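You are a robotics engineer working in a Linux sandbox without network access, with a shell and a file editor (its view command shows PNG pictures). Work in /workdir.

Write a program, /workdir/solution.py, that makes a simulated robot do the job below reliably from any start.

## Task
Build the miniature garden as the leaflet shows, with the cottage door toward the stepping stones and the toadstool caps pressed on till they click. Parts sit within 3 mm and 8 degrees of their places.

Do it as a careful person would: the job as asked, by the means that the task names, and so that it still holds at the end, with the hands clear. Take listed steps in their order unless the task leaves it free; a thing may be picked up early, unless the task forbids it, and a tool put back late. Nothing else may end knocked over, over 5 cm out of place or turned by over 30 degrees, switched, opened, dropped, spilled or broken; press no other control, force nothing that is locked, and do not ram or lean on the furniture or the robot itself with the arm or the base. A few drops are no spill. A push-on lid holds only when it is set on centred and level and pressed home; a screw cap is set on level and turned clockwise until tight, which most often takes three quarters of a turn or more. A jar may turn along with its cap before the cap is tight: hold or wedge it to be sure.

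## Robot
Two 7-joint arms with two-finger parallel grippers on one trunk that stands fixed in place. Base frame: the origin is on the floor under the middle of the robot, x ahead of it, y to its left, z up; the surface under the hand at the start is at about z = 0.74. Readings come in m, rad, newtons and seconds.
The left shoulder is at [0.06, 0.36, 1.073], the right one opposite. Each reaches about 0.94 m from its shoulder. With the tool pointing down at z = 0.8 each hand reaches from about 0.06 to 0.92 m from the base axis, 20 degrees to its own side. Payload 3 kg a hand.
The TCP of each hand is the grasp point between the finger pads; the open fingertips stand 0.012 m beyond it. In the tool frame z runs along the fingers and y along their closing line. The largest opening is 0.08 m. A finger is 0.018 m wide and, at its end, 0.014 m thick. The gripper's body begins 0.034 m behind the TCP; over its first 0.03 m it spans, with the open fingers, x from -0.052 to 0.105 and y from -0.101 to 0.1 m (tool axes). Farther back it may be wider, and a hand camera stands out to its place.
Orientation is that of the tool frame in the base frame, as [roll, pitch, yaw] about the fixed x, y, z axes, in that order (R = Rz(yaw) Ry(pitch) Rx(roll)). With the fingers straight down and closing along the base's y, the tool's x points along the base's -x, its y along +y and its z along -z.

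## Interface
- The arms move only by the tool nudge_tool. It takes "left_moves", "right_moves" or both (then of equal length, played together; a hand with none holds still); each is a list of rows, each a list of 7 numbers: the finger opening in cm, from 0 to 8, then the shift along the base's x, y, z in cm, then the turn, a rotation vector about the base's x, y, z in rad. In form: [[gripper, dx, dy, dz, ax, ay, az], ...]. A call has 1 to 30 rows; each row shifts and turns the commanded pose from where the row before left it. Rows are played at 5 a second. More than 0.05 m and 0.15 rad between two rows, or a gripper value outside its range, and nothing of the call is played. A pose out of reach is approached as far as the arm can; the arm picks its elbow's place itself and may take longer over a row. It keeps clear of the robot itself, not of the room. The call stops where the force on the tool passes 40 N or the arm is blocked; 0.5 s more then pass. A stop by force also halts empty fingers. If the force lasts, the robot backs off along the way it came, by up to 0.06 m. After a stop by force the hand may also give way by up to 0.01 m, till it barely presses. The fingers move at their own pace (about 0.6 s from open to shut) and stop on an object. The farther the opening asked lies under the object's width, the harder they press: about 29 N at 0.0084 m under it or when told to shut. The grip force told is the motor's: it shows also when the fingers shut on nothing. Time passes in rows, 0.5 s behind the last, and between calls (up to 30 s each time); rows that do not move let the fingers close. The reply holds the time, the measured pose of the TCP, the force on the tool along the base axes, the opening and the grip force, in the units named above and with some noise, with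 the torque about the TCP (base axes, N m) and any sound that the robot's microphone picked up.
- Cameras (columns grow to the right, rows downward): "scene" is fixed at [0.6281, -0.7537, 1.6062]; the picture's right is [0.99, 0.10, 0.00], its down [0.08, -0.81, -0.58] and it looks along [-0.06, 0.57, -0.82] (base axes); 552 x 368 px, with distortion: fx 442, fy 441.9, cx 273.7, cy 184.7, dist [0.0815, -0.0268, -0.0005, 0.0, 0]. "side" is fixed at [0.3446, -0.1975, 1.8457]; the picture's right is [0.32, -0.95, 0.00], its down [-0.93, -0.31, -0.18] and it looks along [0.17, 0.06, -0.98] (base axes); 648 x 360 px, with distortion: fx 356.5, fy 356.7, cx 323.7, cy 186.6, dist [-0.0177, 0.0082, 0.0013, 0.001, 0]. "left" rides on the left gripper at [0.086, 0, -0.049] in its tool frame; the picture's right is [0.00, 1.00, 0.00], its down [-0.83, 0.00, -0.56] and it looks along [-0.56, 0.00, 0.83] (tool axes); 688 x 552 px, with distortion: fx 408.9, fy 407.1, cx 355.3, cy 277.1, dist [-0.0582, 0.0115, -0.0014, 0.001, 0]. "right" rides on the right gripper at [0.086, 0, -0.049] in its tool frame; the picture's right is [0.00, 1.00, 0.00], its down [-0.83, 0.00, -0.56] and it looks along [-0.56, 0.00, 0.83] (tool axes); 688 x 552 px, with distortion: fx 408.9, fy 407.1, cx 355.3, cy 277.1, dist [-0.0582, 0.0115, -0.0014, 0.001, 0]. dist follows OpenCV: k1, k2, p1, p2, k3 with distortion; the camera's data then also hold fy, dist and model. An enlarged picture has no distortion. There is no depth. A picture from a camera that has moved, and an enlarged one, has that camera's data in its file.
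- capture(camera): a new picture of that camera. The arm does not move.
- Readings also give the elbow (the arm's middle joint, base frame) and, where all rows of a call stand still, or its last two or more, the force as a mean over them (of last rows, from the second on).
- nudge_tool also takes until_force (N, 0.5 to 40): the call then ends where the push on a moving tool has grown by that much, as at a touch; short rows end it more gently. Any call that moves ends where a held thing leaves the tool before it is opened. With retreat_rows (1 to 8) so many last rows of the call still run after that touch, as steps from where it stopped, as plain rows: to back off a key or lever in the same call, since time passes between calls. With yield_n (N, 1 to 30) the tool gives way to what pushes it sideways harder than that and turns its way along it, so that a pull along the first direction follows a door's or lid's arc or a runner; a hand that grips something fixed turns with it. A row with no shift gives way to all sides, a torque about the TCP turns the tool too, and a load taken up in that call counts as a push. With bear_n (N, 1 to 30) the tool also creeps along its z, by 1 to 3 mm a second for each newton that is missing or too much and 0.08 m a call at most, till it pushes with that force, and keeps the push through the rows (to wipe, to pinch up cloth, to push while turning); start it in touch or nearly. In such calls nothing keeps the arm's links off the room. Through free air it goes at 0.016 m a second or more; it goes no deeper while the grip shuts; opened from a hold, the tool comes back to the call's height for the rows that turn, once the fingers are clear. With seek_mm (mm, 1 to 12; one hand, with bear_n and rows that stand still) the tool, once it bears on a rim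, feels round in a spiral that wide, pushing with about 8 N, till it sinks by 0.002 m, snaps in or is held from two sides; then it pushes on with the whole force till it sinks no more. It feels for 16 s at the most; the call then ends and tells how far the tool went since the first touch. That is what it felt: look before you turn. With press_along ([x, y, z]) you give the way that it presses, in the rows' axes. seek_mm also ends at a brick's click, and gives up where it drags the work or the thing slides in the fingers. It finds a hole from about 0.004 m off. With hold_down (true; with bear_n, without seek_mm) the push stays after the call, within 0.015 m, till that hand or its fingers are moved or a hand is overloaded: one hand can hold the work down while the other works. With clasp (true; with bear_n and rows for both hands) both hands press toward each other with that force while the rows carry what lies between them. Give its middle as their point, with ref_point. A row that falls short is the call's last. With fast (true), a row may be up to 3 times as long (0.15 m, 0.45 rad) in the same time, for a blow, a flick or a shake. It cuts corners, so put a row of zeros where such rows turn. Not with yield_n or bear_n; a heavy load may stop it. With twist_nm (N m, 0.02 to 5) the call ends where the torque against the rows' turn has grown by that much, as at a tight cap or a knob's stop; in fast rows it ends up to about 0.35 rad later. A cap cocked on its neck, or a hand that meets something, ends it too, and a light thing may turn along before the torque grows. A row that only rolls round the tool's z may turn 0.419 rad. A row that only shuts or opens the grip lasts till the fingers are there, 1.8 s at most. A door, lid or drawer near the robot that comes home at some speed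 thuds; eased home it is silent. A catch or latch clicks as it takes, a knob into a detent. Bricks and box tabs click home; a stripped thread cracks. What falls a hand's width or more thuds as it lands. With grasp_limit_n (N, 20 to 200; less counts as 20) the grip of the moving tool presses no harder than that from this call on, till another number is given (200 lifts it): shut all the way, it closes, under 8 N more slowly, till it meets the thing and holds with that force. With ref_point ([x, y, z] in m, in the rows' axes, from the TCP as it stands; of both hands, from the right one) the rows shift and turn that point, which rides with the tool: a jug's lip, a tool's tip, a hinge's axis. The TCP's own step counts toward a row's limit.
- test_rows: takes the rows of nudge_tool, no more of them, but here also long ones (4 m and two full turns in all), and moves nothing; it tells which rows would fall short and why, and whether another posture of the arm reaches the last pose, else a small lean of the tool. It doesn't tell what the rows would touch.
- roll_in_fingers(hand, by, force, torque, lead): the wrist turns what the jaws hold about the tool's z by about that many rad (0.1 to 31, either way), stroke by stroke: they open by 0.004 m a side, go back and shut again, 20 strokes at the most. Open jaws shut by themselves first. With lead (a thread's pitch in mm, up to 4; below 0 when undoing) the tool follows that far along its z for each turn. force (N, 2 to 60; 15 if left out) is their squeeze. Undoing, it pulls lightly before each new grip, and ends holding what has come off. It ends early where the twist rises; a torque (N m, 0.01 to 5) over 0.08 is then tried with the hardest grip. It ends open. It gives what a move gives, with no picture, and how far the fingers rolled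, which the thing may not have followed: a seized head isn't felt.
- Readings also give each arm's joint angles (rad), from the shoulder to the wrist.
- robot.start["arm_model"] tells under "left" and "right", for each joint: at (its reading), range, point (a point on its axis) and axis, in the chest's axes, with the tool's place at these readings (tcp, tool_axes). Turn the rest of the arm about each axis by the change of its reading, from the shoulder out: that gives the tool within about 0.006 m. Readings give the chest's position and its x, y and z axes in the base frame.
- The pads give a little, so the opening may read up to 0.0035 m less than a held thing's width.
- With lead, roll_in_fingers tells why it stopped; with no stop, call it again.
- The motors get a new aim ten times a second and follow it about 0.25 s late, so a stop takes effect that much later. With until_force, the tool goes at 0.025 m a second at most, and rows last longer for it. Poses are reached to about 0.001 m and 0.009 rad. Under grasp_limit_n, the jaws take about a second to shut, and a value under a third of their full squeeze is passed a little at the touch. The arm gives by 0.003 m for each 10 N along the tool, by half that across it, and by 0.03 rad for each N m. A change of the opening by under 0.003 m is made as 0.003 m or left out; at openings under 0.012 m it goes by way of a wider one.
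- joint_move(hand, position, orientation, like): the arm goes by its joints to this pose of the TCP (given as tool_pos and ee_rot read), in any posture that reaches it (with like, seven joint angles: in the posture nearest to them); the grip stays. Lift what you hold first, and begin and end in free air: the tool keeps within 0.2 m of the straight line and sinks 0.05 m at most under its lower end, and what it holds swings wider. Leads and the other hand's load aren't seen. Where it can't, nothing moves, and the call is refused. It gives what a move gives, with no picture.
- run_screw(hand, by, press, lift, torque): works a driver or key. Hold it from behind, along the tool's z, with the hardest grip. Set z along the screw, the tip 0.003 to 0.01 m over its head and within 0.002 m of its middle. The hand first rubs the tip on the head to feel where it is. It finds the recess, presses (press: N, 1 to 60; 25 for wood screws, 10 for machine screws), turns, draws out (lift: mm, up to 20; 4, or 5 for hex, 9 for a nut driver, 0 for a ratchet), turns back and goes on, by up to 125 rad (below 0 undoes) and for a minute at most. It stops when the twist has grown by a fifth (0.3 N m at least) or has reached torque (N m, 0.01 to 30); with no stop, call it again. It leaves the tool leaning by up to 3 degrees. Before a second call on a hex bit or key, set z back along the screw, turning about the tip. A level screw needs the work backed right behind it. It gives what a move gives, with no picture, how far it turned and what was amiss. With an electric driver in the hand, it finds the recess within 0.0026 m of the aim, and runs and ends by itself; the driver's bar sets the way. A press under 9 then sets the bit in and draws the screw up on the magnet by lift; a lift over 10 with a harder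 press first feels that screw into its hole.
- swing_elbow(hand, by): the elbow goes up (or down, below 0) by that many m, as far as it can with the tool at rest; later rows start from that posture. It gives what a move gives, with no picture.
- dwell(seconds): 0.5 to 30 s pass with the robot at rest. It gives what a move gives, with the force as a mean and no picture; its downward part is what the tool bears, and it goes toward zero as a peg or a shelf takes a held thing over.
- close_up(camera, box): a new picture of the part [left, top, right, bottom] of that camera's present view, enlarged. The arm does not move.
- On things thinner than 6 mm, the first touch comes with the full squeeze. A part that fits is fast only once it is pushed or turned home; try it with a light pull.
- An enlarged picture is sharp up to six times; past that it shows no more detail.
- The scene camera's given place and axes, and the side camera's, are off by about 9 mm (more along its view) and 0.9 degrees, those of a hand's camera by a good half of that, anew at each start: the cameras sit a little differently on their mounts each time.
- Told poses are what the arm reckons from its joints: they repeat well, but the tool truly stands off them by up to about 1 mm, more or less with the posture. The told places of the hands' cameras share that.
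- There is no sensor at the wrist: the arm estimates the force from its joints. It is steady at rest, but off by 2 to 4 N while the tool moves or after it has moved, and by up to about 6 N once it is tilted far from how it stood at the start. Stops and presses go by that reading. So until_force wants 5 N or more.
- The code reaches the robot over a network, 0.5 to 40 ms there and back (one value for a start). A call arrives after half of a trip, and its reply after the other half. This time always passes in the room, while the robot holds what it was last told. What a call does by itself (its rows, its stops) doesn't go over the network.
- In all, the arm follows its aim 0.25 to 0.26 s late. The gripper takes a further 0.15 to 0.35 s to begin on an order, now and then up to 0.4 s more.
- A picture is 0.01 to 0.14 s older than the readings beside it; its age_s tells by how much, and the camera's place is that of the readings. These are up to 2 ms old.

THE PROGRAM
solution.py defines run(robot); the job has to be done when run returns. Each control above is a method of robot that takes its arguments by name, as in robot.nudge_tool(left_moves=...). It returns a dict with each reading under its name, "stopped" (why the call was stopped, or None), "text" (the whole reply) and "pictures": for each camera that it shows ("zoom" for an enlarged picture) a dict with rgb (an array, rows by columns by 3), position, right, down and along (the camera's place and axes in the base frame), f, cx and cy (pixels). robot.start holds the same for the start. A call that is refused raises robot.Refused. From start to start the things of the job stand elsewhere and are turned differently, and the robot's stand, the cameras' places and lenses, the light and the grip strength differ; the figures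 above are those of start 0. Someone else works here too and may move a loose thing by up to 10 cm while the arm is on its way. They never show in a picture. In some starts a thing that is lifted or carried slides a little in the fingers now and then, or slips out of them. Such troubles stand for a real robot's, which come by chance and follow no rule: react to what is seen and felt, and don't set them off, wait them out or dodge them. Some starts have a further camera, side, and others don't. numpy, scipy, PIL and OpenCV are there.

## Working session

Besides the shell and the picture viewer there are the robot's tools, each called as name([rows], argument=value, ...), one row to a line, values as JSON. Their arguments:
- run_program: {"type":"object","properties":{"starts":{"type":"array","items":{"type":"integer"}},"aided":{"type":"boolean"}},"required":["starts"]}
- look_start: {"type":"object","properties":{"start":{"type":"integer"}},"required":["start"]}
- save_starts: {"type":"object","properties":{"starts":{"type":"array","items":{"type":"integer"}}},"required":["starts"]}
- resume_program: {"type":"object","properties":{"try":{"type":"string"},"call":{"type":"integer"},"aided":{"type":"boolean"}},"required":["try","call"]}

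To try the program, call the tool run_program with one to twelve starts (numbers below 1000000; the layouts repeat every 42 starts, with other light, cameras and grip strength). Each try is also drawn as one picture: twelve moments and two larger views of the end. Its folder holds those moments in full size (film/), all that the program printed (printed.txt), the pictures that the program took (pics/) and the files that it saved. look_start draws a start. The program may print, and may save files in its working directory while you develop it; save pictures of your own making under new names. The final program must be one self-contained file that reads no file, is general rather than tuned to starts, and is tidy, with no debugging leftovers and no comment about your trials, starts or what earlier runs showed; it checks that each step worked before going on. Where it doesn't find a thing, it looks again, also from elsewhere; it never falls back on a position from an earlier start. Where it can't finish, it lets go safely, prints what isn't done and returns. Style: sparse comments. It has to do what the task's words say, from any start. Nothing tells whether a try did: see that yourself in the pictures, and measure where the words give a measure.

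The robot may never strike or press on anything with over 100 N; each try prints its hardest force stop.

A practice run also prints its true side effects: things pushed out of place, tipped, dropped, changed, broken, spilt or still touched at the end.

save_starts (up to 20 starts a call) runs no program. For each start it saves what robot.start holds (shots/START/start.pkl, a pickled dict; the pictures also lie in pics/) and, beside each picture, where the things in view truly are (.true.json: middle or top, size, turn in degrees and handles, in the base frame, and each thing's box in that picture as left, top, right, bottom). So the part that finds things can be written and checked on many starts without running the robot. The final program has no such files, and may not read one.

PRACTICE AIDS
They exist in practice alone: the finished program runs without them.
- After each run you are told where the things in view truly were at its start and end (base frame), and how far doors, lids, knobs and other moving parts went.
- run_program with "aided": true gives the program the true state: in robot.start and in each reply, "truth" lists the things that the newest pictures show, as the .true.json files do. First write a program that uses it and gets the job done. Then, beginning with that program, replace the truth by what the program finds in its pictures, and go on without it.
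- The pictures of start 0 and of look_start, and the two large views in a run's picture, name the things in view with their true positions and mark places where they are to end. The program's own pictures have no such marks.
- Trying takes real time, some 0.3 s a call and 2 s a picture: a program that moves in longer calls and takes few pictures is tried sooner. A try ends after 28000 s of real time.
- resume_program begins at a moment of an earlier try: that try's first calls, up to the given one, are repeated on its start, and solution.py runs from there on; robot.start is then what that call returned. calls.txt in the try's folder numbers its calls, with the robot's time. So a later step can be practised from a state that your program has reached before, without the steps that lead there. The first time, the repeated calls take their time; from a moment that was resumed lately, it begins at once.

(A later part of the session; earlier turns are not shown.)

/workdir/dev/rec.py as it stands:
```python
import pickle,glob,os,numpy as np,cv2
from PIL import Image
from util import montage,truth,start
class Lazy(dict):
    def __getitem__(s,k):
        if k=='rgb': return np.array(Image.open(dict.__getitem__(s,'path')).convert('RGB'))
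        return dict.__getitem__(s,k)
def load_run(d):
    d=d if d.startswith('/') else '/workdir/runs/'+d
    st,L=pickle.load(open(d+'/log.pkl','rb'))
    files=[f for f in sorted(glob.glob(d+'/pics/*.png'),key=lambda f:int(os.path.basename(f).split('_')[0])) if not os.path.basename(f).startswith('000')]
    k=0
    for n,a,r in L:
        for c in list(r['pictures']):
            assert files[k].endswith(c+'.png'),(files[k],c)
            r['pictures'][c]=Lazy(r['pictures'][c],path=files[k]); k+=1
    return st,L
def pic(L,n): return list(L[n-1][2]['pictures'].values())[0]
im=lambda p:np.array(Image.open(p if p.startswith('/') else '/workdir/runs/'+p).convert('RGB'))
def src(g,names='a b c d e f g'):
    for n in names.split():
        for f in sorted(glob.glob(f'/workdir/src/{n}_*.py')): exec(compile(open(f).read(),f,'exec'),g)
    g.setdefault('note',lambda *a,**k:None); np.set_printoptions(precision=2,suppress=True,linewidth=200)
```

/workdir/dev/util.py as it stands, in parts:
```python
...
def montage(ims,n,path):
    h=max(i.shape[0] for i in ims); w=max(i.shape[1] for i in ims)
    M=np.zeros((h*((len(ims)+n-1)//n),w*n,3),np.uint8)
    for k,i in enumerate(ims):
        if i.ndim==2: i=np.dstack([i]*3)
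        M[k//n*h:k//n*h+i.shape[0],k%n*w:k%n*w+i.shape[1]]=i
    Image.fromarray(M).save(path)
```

```bash
cd /workdir; echo S7; sed -n '/STEP 1/,$p' runs/013_start7/notes.txt | cut -c1-170 | head -24; echo S16; grep -vE "^[0-9]+ (lawn|sighting|leaflet)" runs/013_start16/notes.txt | sed -n '/STEP 2/,/STEP 3/p;/STEP 9/,/STEP 10/p' | cut -c1-190; sed -n '/STEP 12/,$p' runs/013_start16/notes.txt | cut -c1-170 | head -24
```

```text
S7
54 STEP 1 cottage
62 MISHAP the cottage's door was not seen
68 lawn [1029.  151.  740.] -110.0 0.22
68 lawn [1029.  133.  740.] 65.0 0.2
68 lawn [993. -35. 740.] -145.0 0.22
86 lawn [ 558. -608.  740.] 80.0 0.27
86 lawn [1035. -551.  740.] -175.0 0.21
86 lawn [558. -56. 740.] 155.0 0.72
86 base [-0.13  0.34 -0.13] -0.04 0.87
86 sighting cottage [937.49 272.55 739.66] 167.2 0.0 1.64
93 MISHAP the cottage's door was not seen
99 lawn [1023.  154.  740.] -105.0 0.22
99 lawn [1032.  133.  740.] 65.0 0.2
99 lawn [993. -38. 740.] -145.0 0.22
117 lawn [ 600. -659.  740.] -165.0 0.27
117 lawn [1035. -554.  740.] -175.0 0.21
117 lawn [558. -56. 740.] 155.0 0.72
117 base [ 0.1  -0.09  0.24] 0.01 0.88
117 sighting cottage [937.8  272.42 739.59] 167.11 0.0 1.66
124 MISHAP the cottage's door was not seen
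130 lawn [1023.  154.  740.] -105.0 0.22
130 lawn [1029.  136.  740.] 65.0 0.2
130 lawn [993. -38. 740.] -145.0 0.22
148 lawn [ 597. -659.  740.] -165.0 0.27
S16
72 STEP 2 lower fir tier
72 chosen 0.03 ('left', array([806.04, 295.91, 739.7 ]), (52, 10.5, 0, 0, 0))
74 refit lower fir tier [805.76 295.78 739.62] [-0.29 -0.13 -0.08] [-0.   -0.   -9.93] 0.86
77 grip 50.4 52 [ 0.  -0.9  0.6] [-0.33  0.19  0.01]
78 stopped stopped in row 6 (left hand): the held thing left the tool; the commanded pose is now the measured one [-0.1  0.8 -1.7] 40.6
78 MISHAP the left arm was stopped: stopped in row 6 (left hand): the held thing left the tool; the commanded pose is now the measured one
86 chosen 0.01 ('left', array([806.83, 296.57, 739.9 ]), (52, 10.5, 0, 0, 0))
88 refit lower fir tier [806.46 296.76 739.7 ] [-0.36  0.19 -0.2 ] [-0.   -0.   -0.42] 0.86
91 grip 50.4 52 [ 1.2 -0.4  0.9] [-1.07 -0.02 -0.09]
94 held [-0.06  0.17  0.08] [-0.12  1.32  0.26] tilt 1.53 0.71
96 base [-0.1  -0.02 -0.06] 0.09 0.76
97 refit fir trunk [636.25 -10.47 749.67] [ 0.18  0.23 -0.13] [-0.  0. -0.] 0.93
99 held [-0.21  0.03  0.07] [-0.07 -0.11  0.08] tilt 0.04 0.71
100 hover [-0.37 -0.02 40.82] [-0.7  0.4 -0.2]
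101 stopped stopped in row 23 (left hand): the force on the tool changed by as much as was asked; the commanded pose now lies on the row's line, as far along as the tool got [-1.6 -0.1  0.9]
101 down [0.53 0.28 0.22] [-1.6 -0.1  0.9] 
105 refit lower fir tier [635.69 -10.03 779.61] [-0.45  0.37 -0.06] [-0.07 -0.17  0.44] 0.88
105 STEP 3 cottage roof
210 STEP 9 picket fence
210 chosen 5.73 ('right', array([723.5 , -91.67, 740.38]), (4, 19, 40, 19, 90))
213 refit picket fence [723.38 -91.92 740.6 ] [-0.13 -0.24  0.22] [-0.    0.    0.03] 0.84
216 grip 3.8 4 [ 0.4  0.  -0.7] [-0.65  0.71 -0.41]
218 held [-1.7  -0.83  0.01] [ 0.15 -0.2  -0.14] tilt 0.23 0.96
220 stopped None [-0.7 -0.4 -0.1] 3.5
220 MISHAP the right arm was stopped: fell short
222 swing [ 2.07  1.14 -1.66  2.15  0.98  1.61 -0.74] [ 0.68  0.06 -0.    2.23 -0.    1.11 -0.01]
226 swing [ 1.85 -0.34 -1.27  2.53 -0.47  0.77 -0.77] [ 0.61 -0.11 -0.    2.56 -0.    0.7  -1.11]
232 held [-0.06  0.1   0.09] [-0.05 -0.17 -0.22] tilt 40.59 0.95
234 swing [ 1.42  0.38 -0.69  2.44 -2.4   0.24 -0.12] [ 0.72  0.28 -0.03  2.5  -2.27  0.41 -0.42]
237 base [1.01 0.02 0.12] 0.1 0.93
238 held [ 0.1  -0.07 -0.01] [0.01 0.23 0.17] tilt 0.21 0.95
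239 hover [-0.5   0.48 10.04] [ 0.6 -0.8  0.9]
240 stopped stopped in row 8 (right hand): the force on the tool changed by as much as was asked; the commanded pose now lies on the row's line, as far along as the tool got [ 0.2 -1.   2.4]
240 down [-0.31  0.64  0.74] [ 0.2 -1.   2.4] 
244 refit picket fence [457.13 -64.34 750.42] [-0.5   0.33  0.49] [-0.35  0.32  0.06] 0.96
244 STEP 10 toadstool stem
280 STEP 12 toadstool cap
280 chosen 0.17 ('left', array([ 562.26, -147.6 ,  739.79]), (32, 10.5, 0, 0, 0))
282 refit toadstool cap [ 561.85 -147.29  740.05] [-0.41  0.31  0.26] [-0. -0. -0.] 0.9
285 grip 31.1 32 [-0.3 -0.9  2.1] [ 0.09 -0.59  0.02]
287 held [-0.55 -0.05  0.12] [-0.09 -0.53 -0.03] tilt 0.53 0.9
288 swing [ 0.95  0.67 -0.48  1.83  0.44  0.75  1.46] [0.51 0.6  0.   1.85 0.01 0.7  1.73]
291 base [-0.48  0.25 -0.  ] -0.0 0.33
291 MISHAP the base is not where it was
298 lawn [537.  16. 740.] -170.0 0.63
298 base [ 0.08  0.2  -0.15] 0.02 0.68
299 held [ 0.02 -0.02 -0.09] [-0.08 -0.25 -0.03] tilt 0.38 0.93
301 base [-0.49 -0.22  0.01] -0.04 0.3
301 MISHAP the base is not where it was
308 lawn [537.  16. 740.] -170.0 0.63
308 base [-0.07 -0.28  0.13] 0.0 0.69
309 held [ 0.13 -0.01  0.13] [-0.03 -0.03 -0.02] tilt 0.75 0.92
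310 swing [ 0.93  0.66 -0.46  1.83  0.43  0.74  1.45] [0.5  0.6  0.   1.85 0.01 0.68 1.71]
313 base [-0.5   0.21  0.01] 0.01 0.29
313 MISHAP the base is not where it was
320 lawn [537.  16. 740.] -170.0 0.63
320 base [0.16 0.08 0.02] 0.0 0.69
321 held [-0.03  0.01  0.05] [-0.04 -0.   -0.03] tilt 0.83 0.91
323 base [-0.77  0.25  0.03] -0.04 0.28
323 MISHAP the base is not where it was
```

```bash
cd /workdir; echo S18; grep -vE "^[0-9]+ (lawn|leaflet)" runs/013_start18/notes.txt | sed -n '/STEP 1 /,/STEP 2/p;/STEP 7/,/STEP 9/p' | cut -c1-190; echo S1;  sed -n '/STEP 11/,/STEP 12/p' runs/013_start1/notes.txt | cut -c1-190
```

```text
S18
54 STEP 1 cottage
56 door colour [-0.57  0.79 -0.74]
56 chosen 0.13 ('left', array([578.02,  57.07, 739.31]), (40, 30, 0, 0, 90))
58 refit cottage [578.24  57.2  739.4 ] [0.22 0.13 0.09] [-0.   -0.    0.09] 0.98
61 grip 39.6 40 [ 0.2 -1.2  0.9] [0.31 0.42 0.09]
63 held [0.21 0.71 0.03] [0.08 0.52 0.1 ] tilt 0.41 0.94
64 stopped stopped in row 25 (left hand): the held thing left the tool; the commanded pose is now the measured one [0.  0.9 1. ] 1.8
64 MISHAP the left arm was stopped: stopped in row 25 (left hand): the held thing left the tool; the commanded pose is now the measured one
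71 base [-0.   -0.09 -0.13] 0.08 0.85
71 sighting cottage [555.87  43.35 739.31] -102.19 0.0 1.57
73 door colour [-0.6   0.81 -0.78]
73 chosen 0.22 ('left', array([555.68,  43.42, 739.45]), (40, 30, 0, 0, 90))
75 refit cottage [556.07  43.04 739.44] [ 0.38 -0.38 -0.01] [-0.    0.    0.07] 0.98
78 grip 39.6 40 [0.4 0.3 2. ] [ 0.13  0.08 -0.56]
80 held [ 0.1   0.31 -0.  ] [0.09 0.57 0.02] tilt 0.6 0.9
82 base [ 0.2  -0.09  0.23] -0.01 0.8
83 held [-0.15  0.02  0.04] [-0.03 -0.25 -0.01] tilt 0.34 0.94
84 hover [-0.   -0.36  9.6 ] [ 0.5  0.9 -0.5]
85 stopped stopped in row 8 (left hand): the force on the tool changed by as much as was asked; the commanded pose now lies on the row's line, as far along as the tool got [-0.5  1.   1.8] 3
85 down [ 0.36 -0.95 -0.6 ] [-0.5  1.   1.8] 
89 refit cottage [ 584.94 -111.69  749.65] [ 0.63 -0.07 -0.33] [-0.19  0.08 -0.16] 0.97
89 STEP 2 lower fir tier
178 STEP 7 footbridge
178 chosen inf None
183 refit footbridge [ 804.85 -158.47  740.76] [-0.27 -0.11  0.67] [-0.   -0.   -0.07] 0.72
183 chosen 10.1 ('right', array([ 804.85, -158.47,  740.76]), (66, 9, 0, 0, 0))
185 refit footbridge [ 805.04 -158.41  740.1 ] [ 0.19  0.05 -0.66] [ 0.   -0.    0.05] 0.84
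188 grip 65.2 66 [-0.6  1.6  1.3] [-0.32  0.1   0.47]
191 held [0.05 0.23 0.17] [ 0.03 -0.07  0.01] tilt 0.17 0.79
191 stage 0.09 [510.  70. 740.] 0.0
194 hover [ 0.06  0.23 26.62] [-1.   0.3  1.3]
195 down [ 0.91  0.22 -0.38] [0.2 1.3 5.9] 
204 sighting footbridge [511.38  70.35 740.  ] 84.63 0.0 1.23
204 sighting footbridge [592.76 541.36 752.64] -143.82 90.35 1.01
204 sighting footbridge [587.05 439.79 772.77] -94.29 88.83 1.04
204 sighting footbridge [587.76 446.66 773.44] -94.35 90.97 0.97
204 sighting footbridge [ 707.01 -105.9   774.47] -4.88 173.76 0.81
204 sighting footbridge [510.93  64.18 739.78] 81.99 0.0 1.0
204 chosen 0.84 ('right', array([511.38,  70.35, 740.  ]), (26, 21, -10, 0, 90))
205 swing [ 0.18  0.61  0.55  2.04 -0.38  0.48 -0.51] [ 0.75  0.52  0.01  2.04  0.25  0.47 -0.94]
208 refit footbridge [511.17  69.98 739.8 ] [-0.21 -0.37 -0.2 ] [-0.   -0.    0.24] 0.85
211 grip 25.7 26 [-0.5  0.9  1.1] [ 0.19 -1.08  0.18]
213 held [-0.18 -0.1  -0.14] [-0.03 -0.61  0.04] tilt 0.28 0.92
215 base [-0.09 -0.1  -0.01] 0.12 0.65
216 held [-0.05 -0.02  0.06] [ 0.08 -0.02  0.03] tilt 0.25 0.91
217 hover [ 0.24 -0.5  10.32] [-1.   0.4 -0.8]
218 stopped stopped in row 8 (right hand): the force on the tool changed by as much as was asked; the commanded pose now lies on the row's line, as far along as the tool got [-1.3  0.2  1.5]
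218 down [ 0.04 -0.05  0.02] [-1.3  0.2  1.5] 
222 refit footbridge [ 499.68 -159.21  749.78] [ 0.18 -0.35 -0.44] [ 0.31 -0.18 -0.03] 0.84
222 STEP 8 picket fence
222 chosen 12.49 ('right', array([ 717.27, -128.91,  740.31]), (54, 25, 10, 0, 0))
224 refit picket fence [ 717.47 -128.92  739.83] [ 0.21 -0.01 -0.48] [ 0.  -0.  -0.1] 0.93
227 grip 53.4 54 [0.8 0.3 1.1] [1.17 0.19 0.08]
229 held [-0.05  0.89 -0.25] [-0.04  0.16 -0.02] tilt 0.11 0.96
231 base [ 0.07  0.02 -0.03] 0.01 0.88
232 held [0.06 0.01 0.02] [-0.01  0.13  0.  ] tilt 0.1 0.96
233 hover [ 0.23 -0.26 10.1 ] [-0.8  1.1  0.3]
234 stopped stopped in row 8 (right hand): the force on the tool changed by as much as was asked; the commanded pose now lies on the row's line, as far along as the tool got [0.9 0.9 2.3] 53
234 down [ 0.53 -0.26 -0.6 ] [0.9 0.9 2.3] 
238 refit picket fence [485.39 -34.44 749.87] [ 0.51 -0.45 -0.33] [ 0.15 -0.01 -0.06] 0.95
238 STEP 9 picket fence
S1
236 STEP 11 toadstool stem
236 chosen inf None
237 swing [-0.67  1.31  0.87  1.22 -0.28  0.41 -0.97] [-0.13  1.06  0.03  1.15  1.05  0.59 -1.61]
242 refit toadstool stem [ 948.69 -370.05  739.82] [-0.16  0.05 -0.25] [-0. -0.  0.] 0.87
242 chosen inf None
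242 pinch inf None
242 MISHAP the toadstool stem cannot be grasped
242 chosen inf None
246 refit toadstool stem [ 949.08 -370.05  739.63] [ 0.39 -0.   -0.18] [ 0. -0. -0.] 0.86
246 chosen inf None
246 pinch inf None
246 MISHAP the toadstool stem cannot be grasped
246 chosen inf None
250 refit toadstool stem [ 949.16 -369.83  739.59] [ 0.08  0.22 -0.05] [-0. -0.  0.] 0.87
250 chosen inf None
250 pinch inf None
250 MISHAP the toadstool stem cannot be grasped
250 chosen inf None
254 refit toadstool stem [ 948.98 -369.99  739.68] [-0.19 -0.16  0.1 ] [ 0. -0. -0.] 0.88
254 chosen inf None
254 pinch 12.27 ('right', np.float64(12.818872446507157), np.float64(22.818872446507157), np.float64(4.654146106061141), array([ -31.49,  -23.86,   21.53, -101.48,  -76.89,   69.39]))
257 refit toadstool stem [ 949.34 -370.    739.6 ] [ 0.37 -0.01 -0.09] [ 0. -0.  0.] 0.91
260 grip 11.8 12.82 [ 0.  -2.2  2.2] [-0.24 -0.48  0.34]
261 stage 0.97 [510.  40. 740.] 0.0
264 swing [ 1.61  1.1  -0.75  1.53 -0.25  1.27 -0.94] [ 1.04  0.91 -0.02  1.49 -0.85  1.51 -0.63]
267 hover [-0.46  0.09 27.23] [ 0.6 -0.4  1. ]
268 down [-0.55 -0.2  -0.47] [-0.7 -1.   7. ] 
277 lawn [ 519. -122.  740.] -10.0 0.42
277 lawn [ 510. -107.  740.] 0.0 0.27
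277 lawn [ 519. -122.  740.] -10.0 0.54
277 sighting toadstool stem [509.22  38.89 739.51] -5.0 0.0 1.74
277 chosen 1.47 ('right', array([509.22,  38.89, 739.51]), (17, 18.5, -10, 0, 0))
280 refit toadstool stem [509.15  38.31 739.44] [-0.07 -0.58 -0.07] [-0.  0.  0.] 0.94
283 grip 15.4 17 [-0.2  0.6  0.3] [ 0.77 -0.91  0.52]
286 held [ 0.46  0.88 -0.05] [-0.14 -0.3   0.08] tilt 0.23 0.7
288 base [ 0.43  0.9  -0.51] 0.01 0.66
289 held [-0.55  0.52  0.27] [ 0.43 -0.16 -0.14] tilt 0.79 0.92
290 hover [ 0.55 -0.15 10.38] [-0.5 -0.3  0.5]
291 stopped stopped in row 8 (right hand): the force on the tool changed by as much as was asked; the commanded pose now lies on the row's line, as far along as the tool got [ 0.4 -0.1  0.9]
291 down [ 0.24  0.01 -0.82] [ 0.4 -0.1  0.9] 
295 refit toadstool stem [ 579.02 -108.71  750.09] [ 0.53 -0.13 -0.07] [-0.22 -0.24  0.  ] 0.9
295 STEP 12 toadstool cap
```

```bash
cd /workdir/dev; cat > calls.py <<'E'
from rec import *
import sys
np.set_printoptions(precision=2,suppress=True,linewidth=200)
st,L=load_run(sys.argv[1]); a,b=int(sys.argv[2]),int(sys.argv[3])
for n in range(a,b+1):
    name,k,r=L[n-1]
    side='left' if 'left_moves' in k or k.get('camera')=='left' or k.get('hand')=='left' else 'right'
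    if name in('capture','close_up'): print(n,name,side); continue
    m=np.array(k.get(side+'_moves',[[0]*7]))
    print(n,name,side,len(m),(m[:,1:4].sum(0)*10).round(),'->',(np.array(r[side+'_tool_pos'])*1000).round(),np.degrees(r[side+'_ee_rot']).round(),np.array(r[side+'_joint angles']),(r['stopped'] or '')[:60])
    if len(sys.argv)>4: print(r['text'][:int(sys.argv[4])])
E
python3 calls.py 013_start16 210 240; python3 calls.py 013_start16 220 220 500; python3 - <<'E'
from rec import *
st,L=load_run('013_start16'); print(st['arm_model']['right']['range'])
E
```

```text
210 close_up left
211 nudge_tool left 19 [-49. 455. 262.] -> [ 601.  562. 1102.] [-180.   -0. -180.] [ 0.32  0.09 -0.69  1.9   0.06  1.17 -0.4 ] 
212 nudge_tool right 23 [ 103.  433. -270.] -> [ 702. -126.  830.] [-180.  -40.   59.] [0.19 0.66 0.18 1.86 1.32 0.35 1.19] 
213 close_up right
214 nudge_tool right 5 [ 10.  16. -37.] -> [ 711. -110.  794.] [-180.  -40.   60.] [0.19 0.78 0.2  1.76 1.36 0.32 1.13] 
215 nudge_tool right 8 [  0.  -0. -28.] -> [ 711. -109.  766.] [-180.  -40.   60.] [0.18 0.85 0.22 1.72 1.4  0.3  1.07] 
216 nudge_tool right 5 [0. 0. 0.] -> [ 712. -109.  765.] [-180.  -40.   60.] [0.18 0.85 0.22 1.72 1.4  0.3  1.07] 
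217 nudge_tool right 14 [-10. -16.  65.] -> [ 702. -126.  830.] [-180.  -40.   60.] [0.17 0.66 0.19 1.86 1.33 0.35 1.17] 
218 close_up right
219 nudge_tool right 30 [-162.   31.   40.] -> [541. -94. 871.] [-163.   33. -118.] [ 0.97  0.37 -0.34  2.19  2.37  0.05 -2.65] 
220 nudge_tool right 24 [-122.   24.  -55.] -> [418. -70. 860.] [-180.  -40.   10.] [ 2.49  1.37 -1.24  2.59  2.08  0.57 -3.64] 
221 nudge_tool right 5 [0. 0. 0.] -> [418. -70. 860.] [-180.  -40.   10.] [ 2.49  1.37 -1.24  2.59  2.08  0.57 -3.64] 
222 nudge_tool right 29 [ 11.   9. 110.] -> [429. -62. 968.] [-180.  -15. -141.] [ 2.07  1.14 -1.66  2.15  0.98  1.61 -0.74] 
223 swing_elbow right 1 [0 0 0] -> [429. -62. 968.] [-180.  -15. -141.] [ 1.95  0.22 -1.29  2.23  0.21  1.13 -0.18] 
224 nudge_tool right 2 [0. 0. 0.] -> [429. -61. 968.] [ 180.  -15. -141.] [ 1.95  0.22 -1.29  2.23  0.22  1.13 -0.18] 
225 capture right
226 nudge_tool right 12 [ -4. -44. -21.] -> [ 425. -105.  948.] [180.  -0. -81.] [ 1.85 -0.34 -1.27  2.53 -0.47  0.77 -0.77] 
227 swing_elbow right 1 [0 0 0] -> [ 425. -105.  948.] [180.  -0. -81.] [ 1.5  -0.17 -0.91  2.55 -0.21  0.72 -0.96] 
228 nudge_tool right 2 [0. 0. 0.] -> [ 425. -105.  948.] [180.  -0. -81.] [ 1.5  -0.17 -0.91  2.55 -0.21  0.72 -0.96] 
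229 capture right
230 nudge_tool right 18 [-40.  49.  -0.] -> [384. -56. 947.] [-180.    0.  159.] [ 1.26 -0.13 -0.52  2.56 -0.1   0.7   1.19] 
231 capture right
232 close_up right
233 nudge_tool right 30 [  29.  -13. -116.] -> [414. -68. 830.] [-163.  -32.  -20.] [ 1.37  0.32 -0.69  2.45 -2.23  0.15  0.08] 
234 nudge_tool right 5 [  4.  -2. -15.] -> [418. -70. 815.] [-180.  -40.   10.] [ 1.42  0.38 -0.69  2.44 -2.4   0.24 -0.12] 
235 swing_elbow right 1 [0 0 0] -> [418. -70. 815.] [-180.  -40.   10.] [ 1.28  0.34 -0.56  2.46 -2.35  0.28 -0.21] 
236 nudge_tool right 2 [0. 0. 0.] -> [418. -70. 815.] [-180.  -40.   10.] [ 1.28  0.34 -0.57  2.46 -2.35  0.28 -0.21] 
237 capture right
238 close_up right
239 nudge_tool right 7 [ 19.   1. -30.] -> [437. -68. 785.] [180. -40.  11.] [ 1.19  0.46 -0.48  2.37 -2.45  0.3  -0.1 ] 
240 nudge_tool right 8 [  0.  -0. -15.] -> [437. -68. 776.] [180. -40.  11.] [ 1.17  0.48 -0.46  2.36 -2.47  0.31 -0.07] stopped in row 8 (right hand): the force on the tool changed
220 nudge_tool right 24 [-122.   24.  -55.] -> [418. -70. 860.] [-180.  -40.   10.] [ 2.49  1.37 -1.24  2.59  2.08  0.57 -3.64] 
time_s: 455.4
left_tool_pos: [0.6012, 0.5612, 1.1013]
left_ee_rot: [-3.141, -0.002, -3.138]
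left_ft_force: [-0.7, -1.0, -0.6]
left_torque: [0.25, -0.09, 0.13]
left_opening: 0.0136
left_grip_force: 0.0
left_joint angles: [0.314, 0.089, -0.691, 1.902, 0.061, 1.171, -0.396]
left_elbow: [0.163, 0.382, 1.3819]
right_tool_pos: [0.418, -0.0697, 0.8596]
right_ee_rot: [-3.138, -0.701, 0.175]
right_ft_force: [-0.7, -0.4, -0.1]
right_torque: [0.12, 0.21, 0.03]
right_opening: 0.0035
right_grip_force: 23.9
r
[[-2.86234, 2.86234], [-1.72788, 1.72788], [-2.86234, 2.86234], [0.10472, 3.03687], [-2.86234, 2.86234], [-0.57596, 3.12414], [-3.64774, 2.07694]]
```

```bash
cd /workdir/dev; python3 calls.py 013_start7 55 68; python3 - <<'E'
from rec import *
st,L=load_run('013_start7')
ims=[pic(L,n)['rgb'][::-1,::-1] for n in range(55,69) if L[n-1][0]=='capture']
print(len(ims))
import inspect,util; print(inspect.signature(util.montage))
montage([cv2.resize(i,None,fx=.6,fy=.6,interpolation=cv2.INTER_AREA) for i in ims],3)
E
```

```text
55 nudge_tool left 30 [ 82. 382.  17.] -> [707. 248. 884.] [-180.   15.  154.] [ 0.16  0.48  0.01  1.99  0.16  0.42 -0.41] 
56 nudge_tool left 8 [199.  41.  11.] -> [905. 289. 894.] [-180.   15.  154.] [ 0.08  1.18 -0.03  0.72  0.14  1.01 -0.44] 
57 capture left
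58 nudge_tool left 2 [ 0. -1. -0.] -> [906. 288. 895.] [-180.   15.  154.] [ 0.08  1.18 -0.03  0.71  0.14  1.01 -0.43] 
59 capture left
60 nudge_tool left 30 [-427.  -88.  -24.] -> [480. 200. 870.] [-151.  -12. -128.] [ 0.1   0.09  0.32  2.6   1.6   0.27 -0.17] 
61 nudge_tool left 29 [420. 158. -10.] -> [900. 357. 861.] [-180.  -45.  -66.] [-0.11  1.23 -0.04  0.76  0.93  1.08  1.44] 
62 capture left
63 nudge_tool left 23 [-62. -76.  86.] -> [838. 282. 947.] [180.  15. 174.] [ 0.26  0.74 -0.2   1.39  0.19  0.77 -0.11] 
64 capture left
65 nudge_tool left 2 [ 13.  -1. -16.] -> [850. 281. 931.] [180.  15. 174.] [ 0.24  0.81 -0.2   1.31  0.2   0.78 -0.1 ] 
66 capture left
67 nudge_tool left 8 [26. 54.  0.] -> [875. 335. 930.] [180.  15. 134.] [-0.02  0.95  0.03  1.02  0.2   0.99 -0.9 ] 
68 capture left
6
(ims, n, path)Traceback (most recent call last):
  File "<stdin>", line 6, in <module>
TypeError: montage() missing 1 required positional argument: 'path'
```

```bash
cd /workdir/dev; python3 - <<'E'
from rec import *
st,L=load_run('013_start7')
ims=[pic(L,n)['rgb'][::-1,::-1] for n in range(55,69) if L[n-1][0]=='capture']
montage([cv2.resize(i,None,fx=.6,fy=.6,interpolation=cv2.INTER_AREA) for i in ims],3,'/tmp/m.png')
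E
```

```text
(no output)
```

View /tmp/m.png

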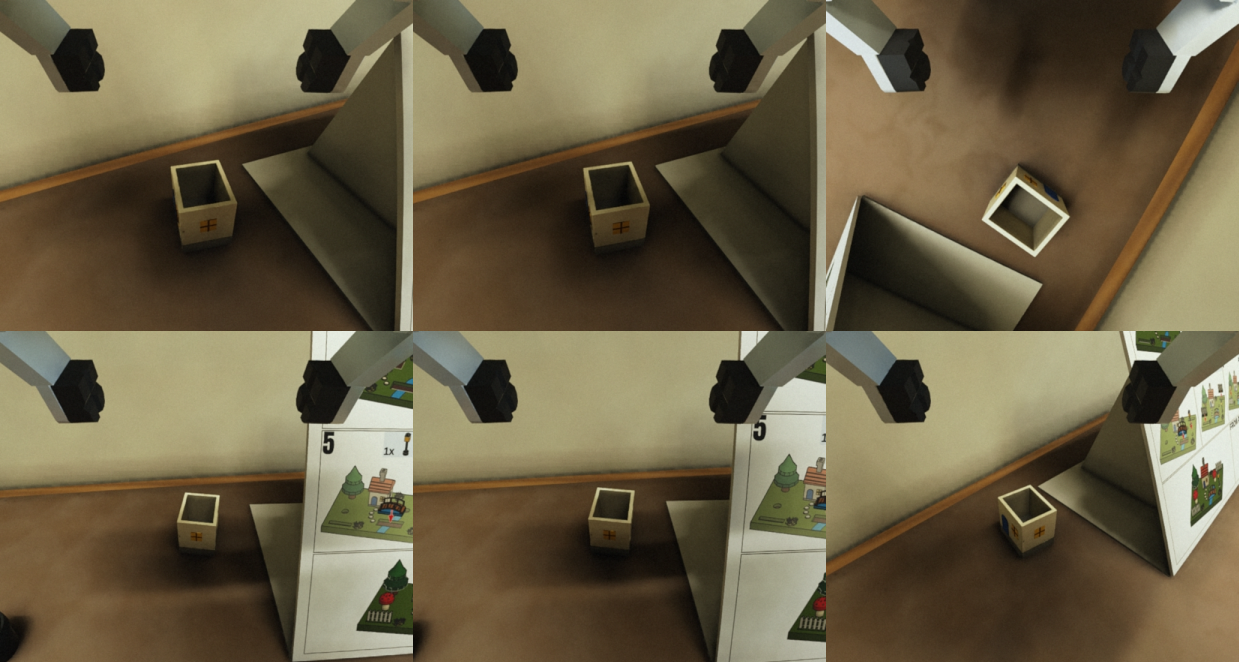

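```bash
cd /workdir/dev; python3 - <<'E'
from rec import *
montage([im('013_start16/dbg_291_base.jpg'),im('013_start16/dbg_094_held.jpg')],2,'/tmp/m.png')
E
grep -h " base " ../runs/013_start{1,16,18}/notes.txt | awk '{print $NF}' | sort -n | uniq -c | awk '{printf "%s:%s ",$2,$1}'; echo; grep -h " held " ../runs/013_start{1,16,18}/notes.txt | awk '{print $NF}' | sort -n | uniq -c | awk '{printf "%s:%s ",$2,$1}'
```

```text
was:14 0.27:1 0.28:1 0.29:4 0.3:3 0.31:1 0.32:2 0.33:2 0.44:1 0.48:1 0.56:1 0.57:2 0.59:1 0.6:1 0.64:2 0.65:2 0.66:1 0.67:2 0.68:3 0.69:2 0.7:1 0.71:2 0.72:1 0.73:2 0.75:2 0.76:1 0.77:1 0.78:1 0.79:1 0.8:1 0.81:2 0.82:1 0.83:3 0.84:1 0.85:3 0.86:4 0.87:1 0.88:2 0.89:2 0.9:1 0.91:1 0.93:2 
one:2 0.7:1 0.71:2 0.73:1 0.79:1 0.8:1 0.81:3 0.82:4 0.83:2 0.84:2 0.85:5 0.86:3 0.87:4 0.88:9 0.89:4 0.9:6 0.91:9 0.92:9 0.93:6 0.94:11 0.95:8 0.96:5 0.97:2 1.8:1 40.6:1 
```

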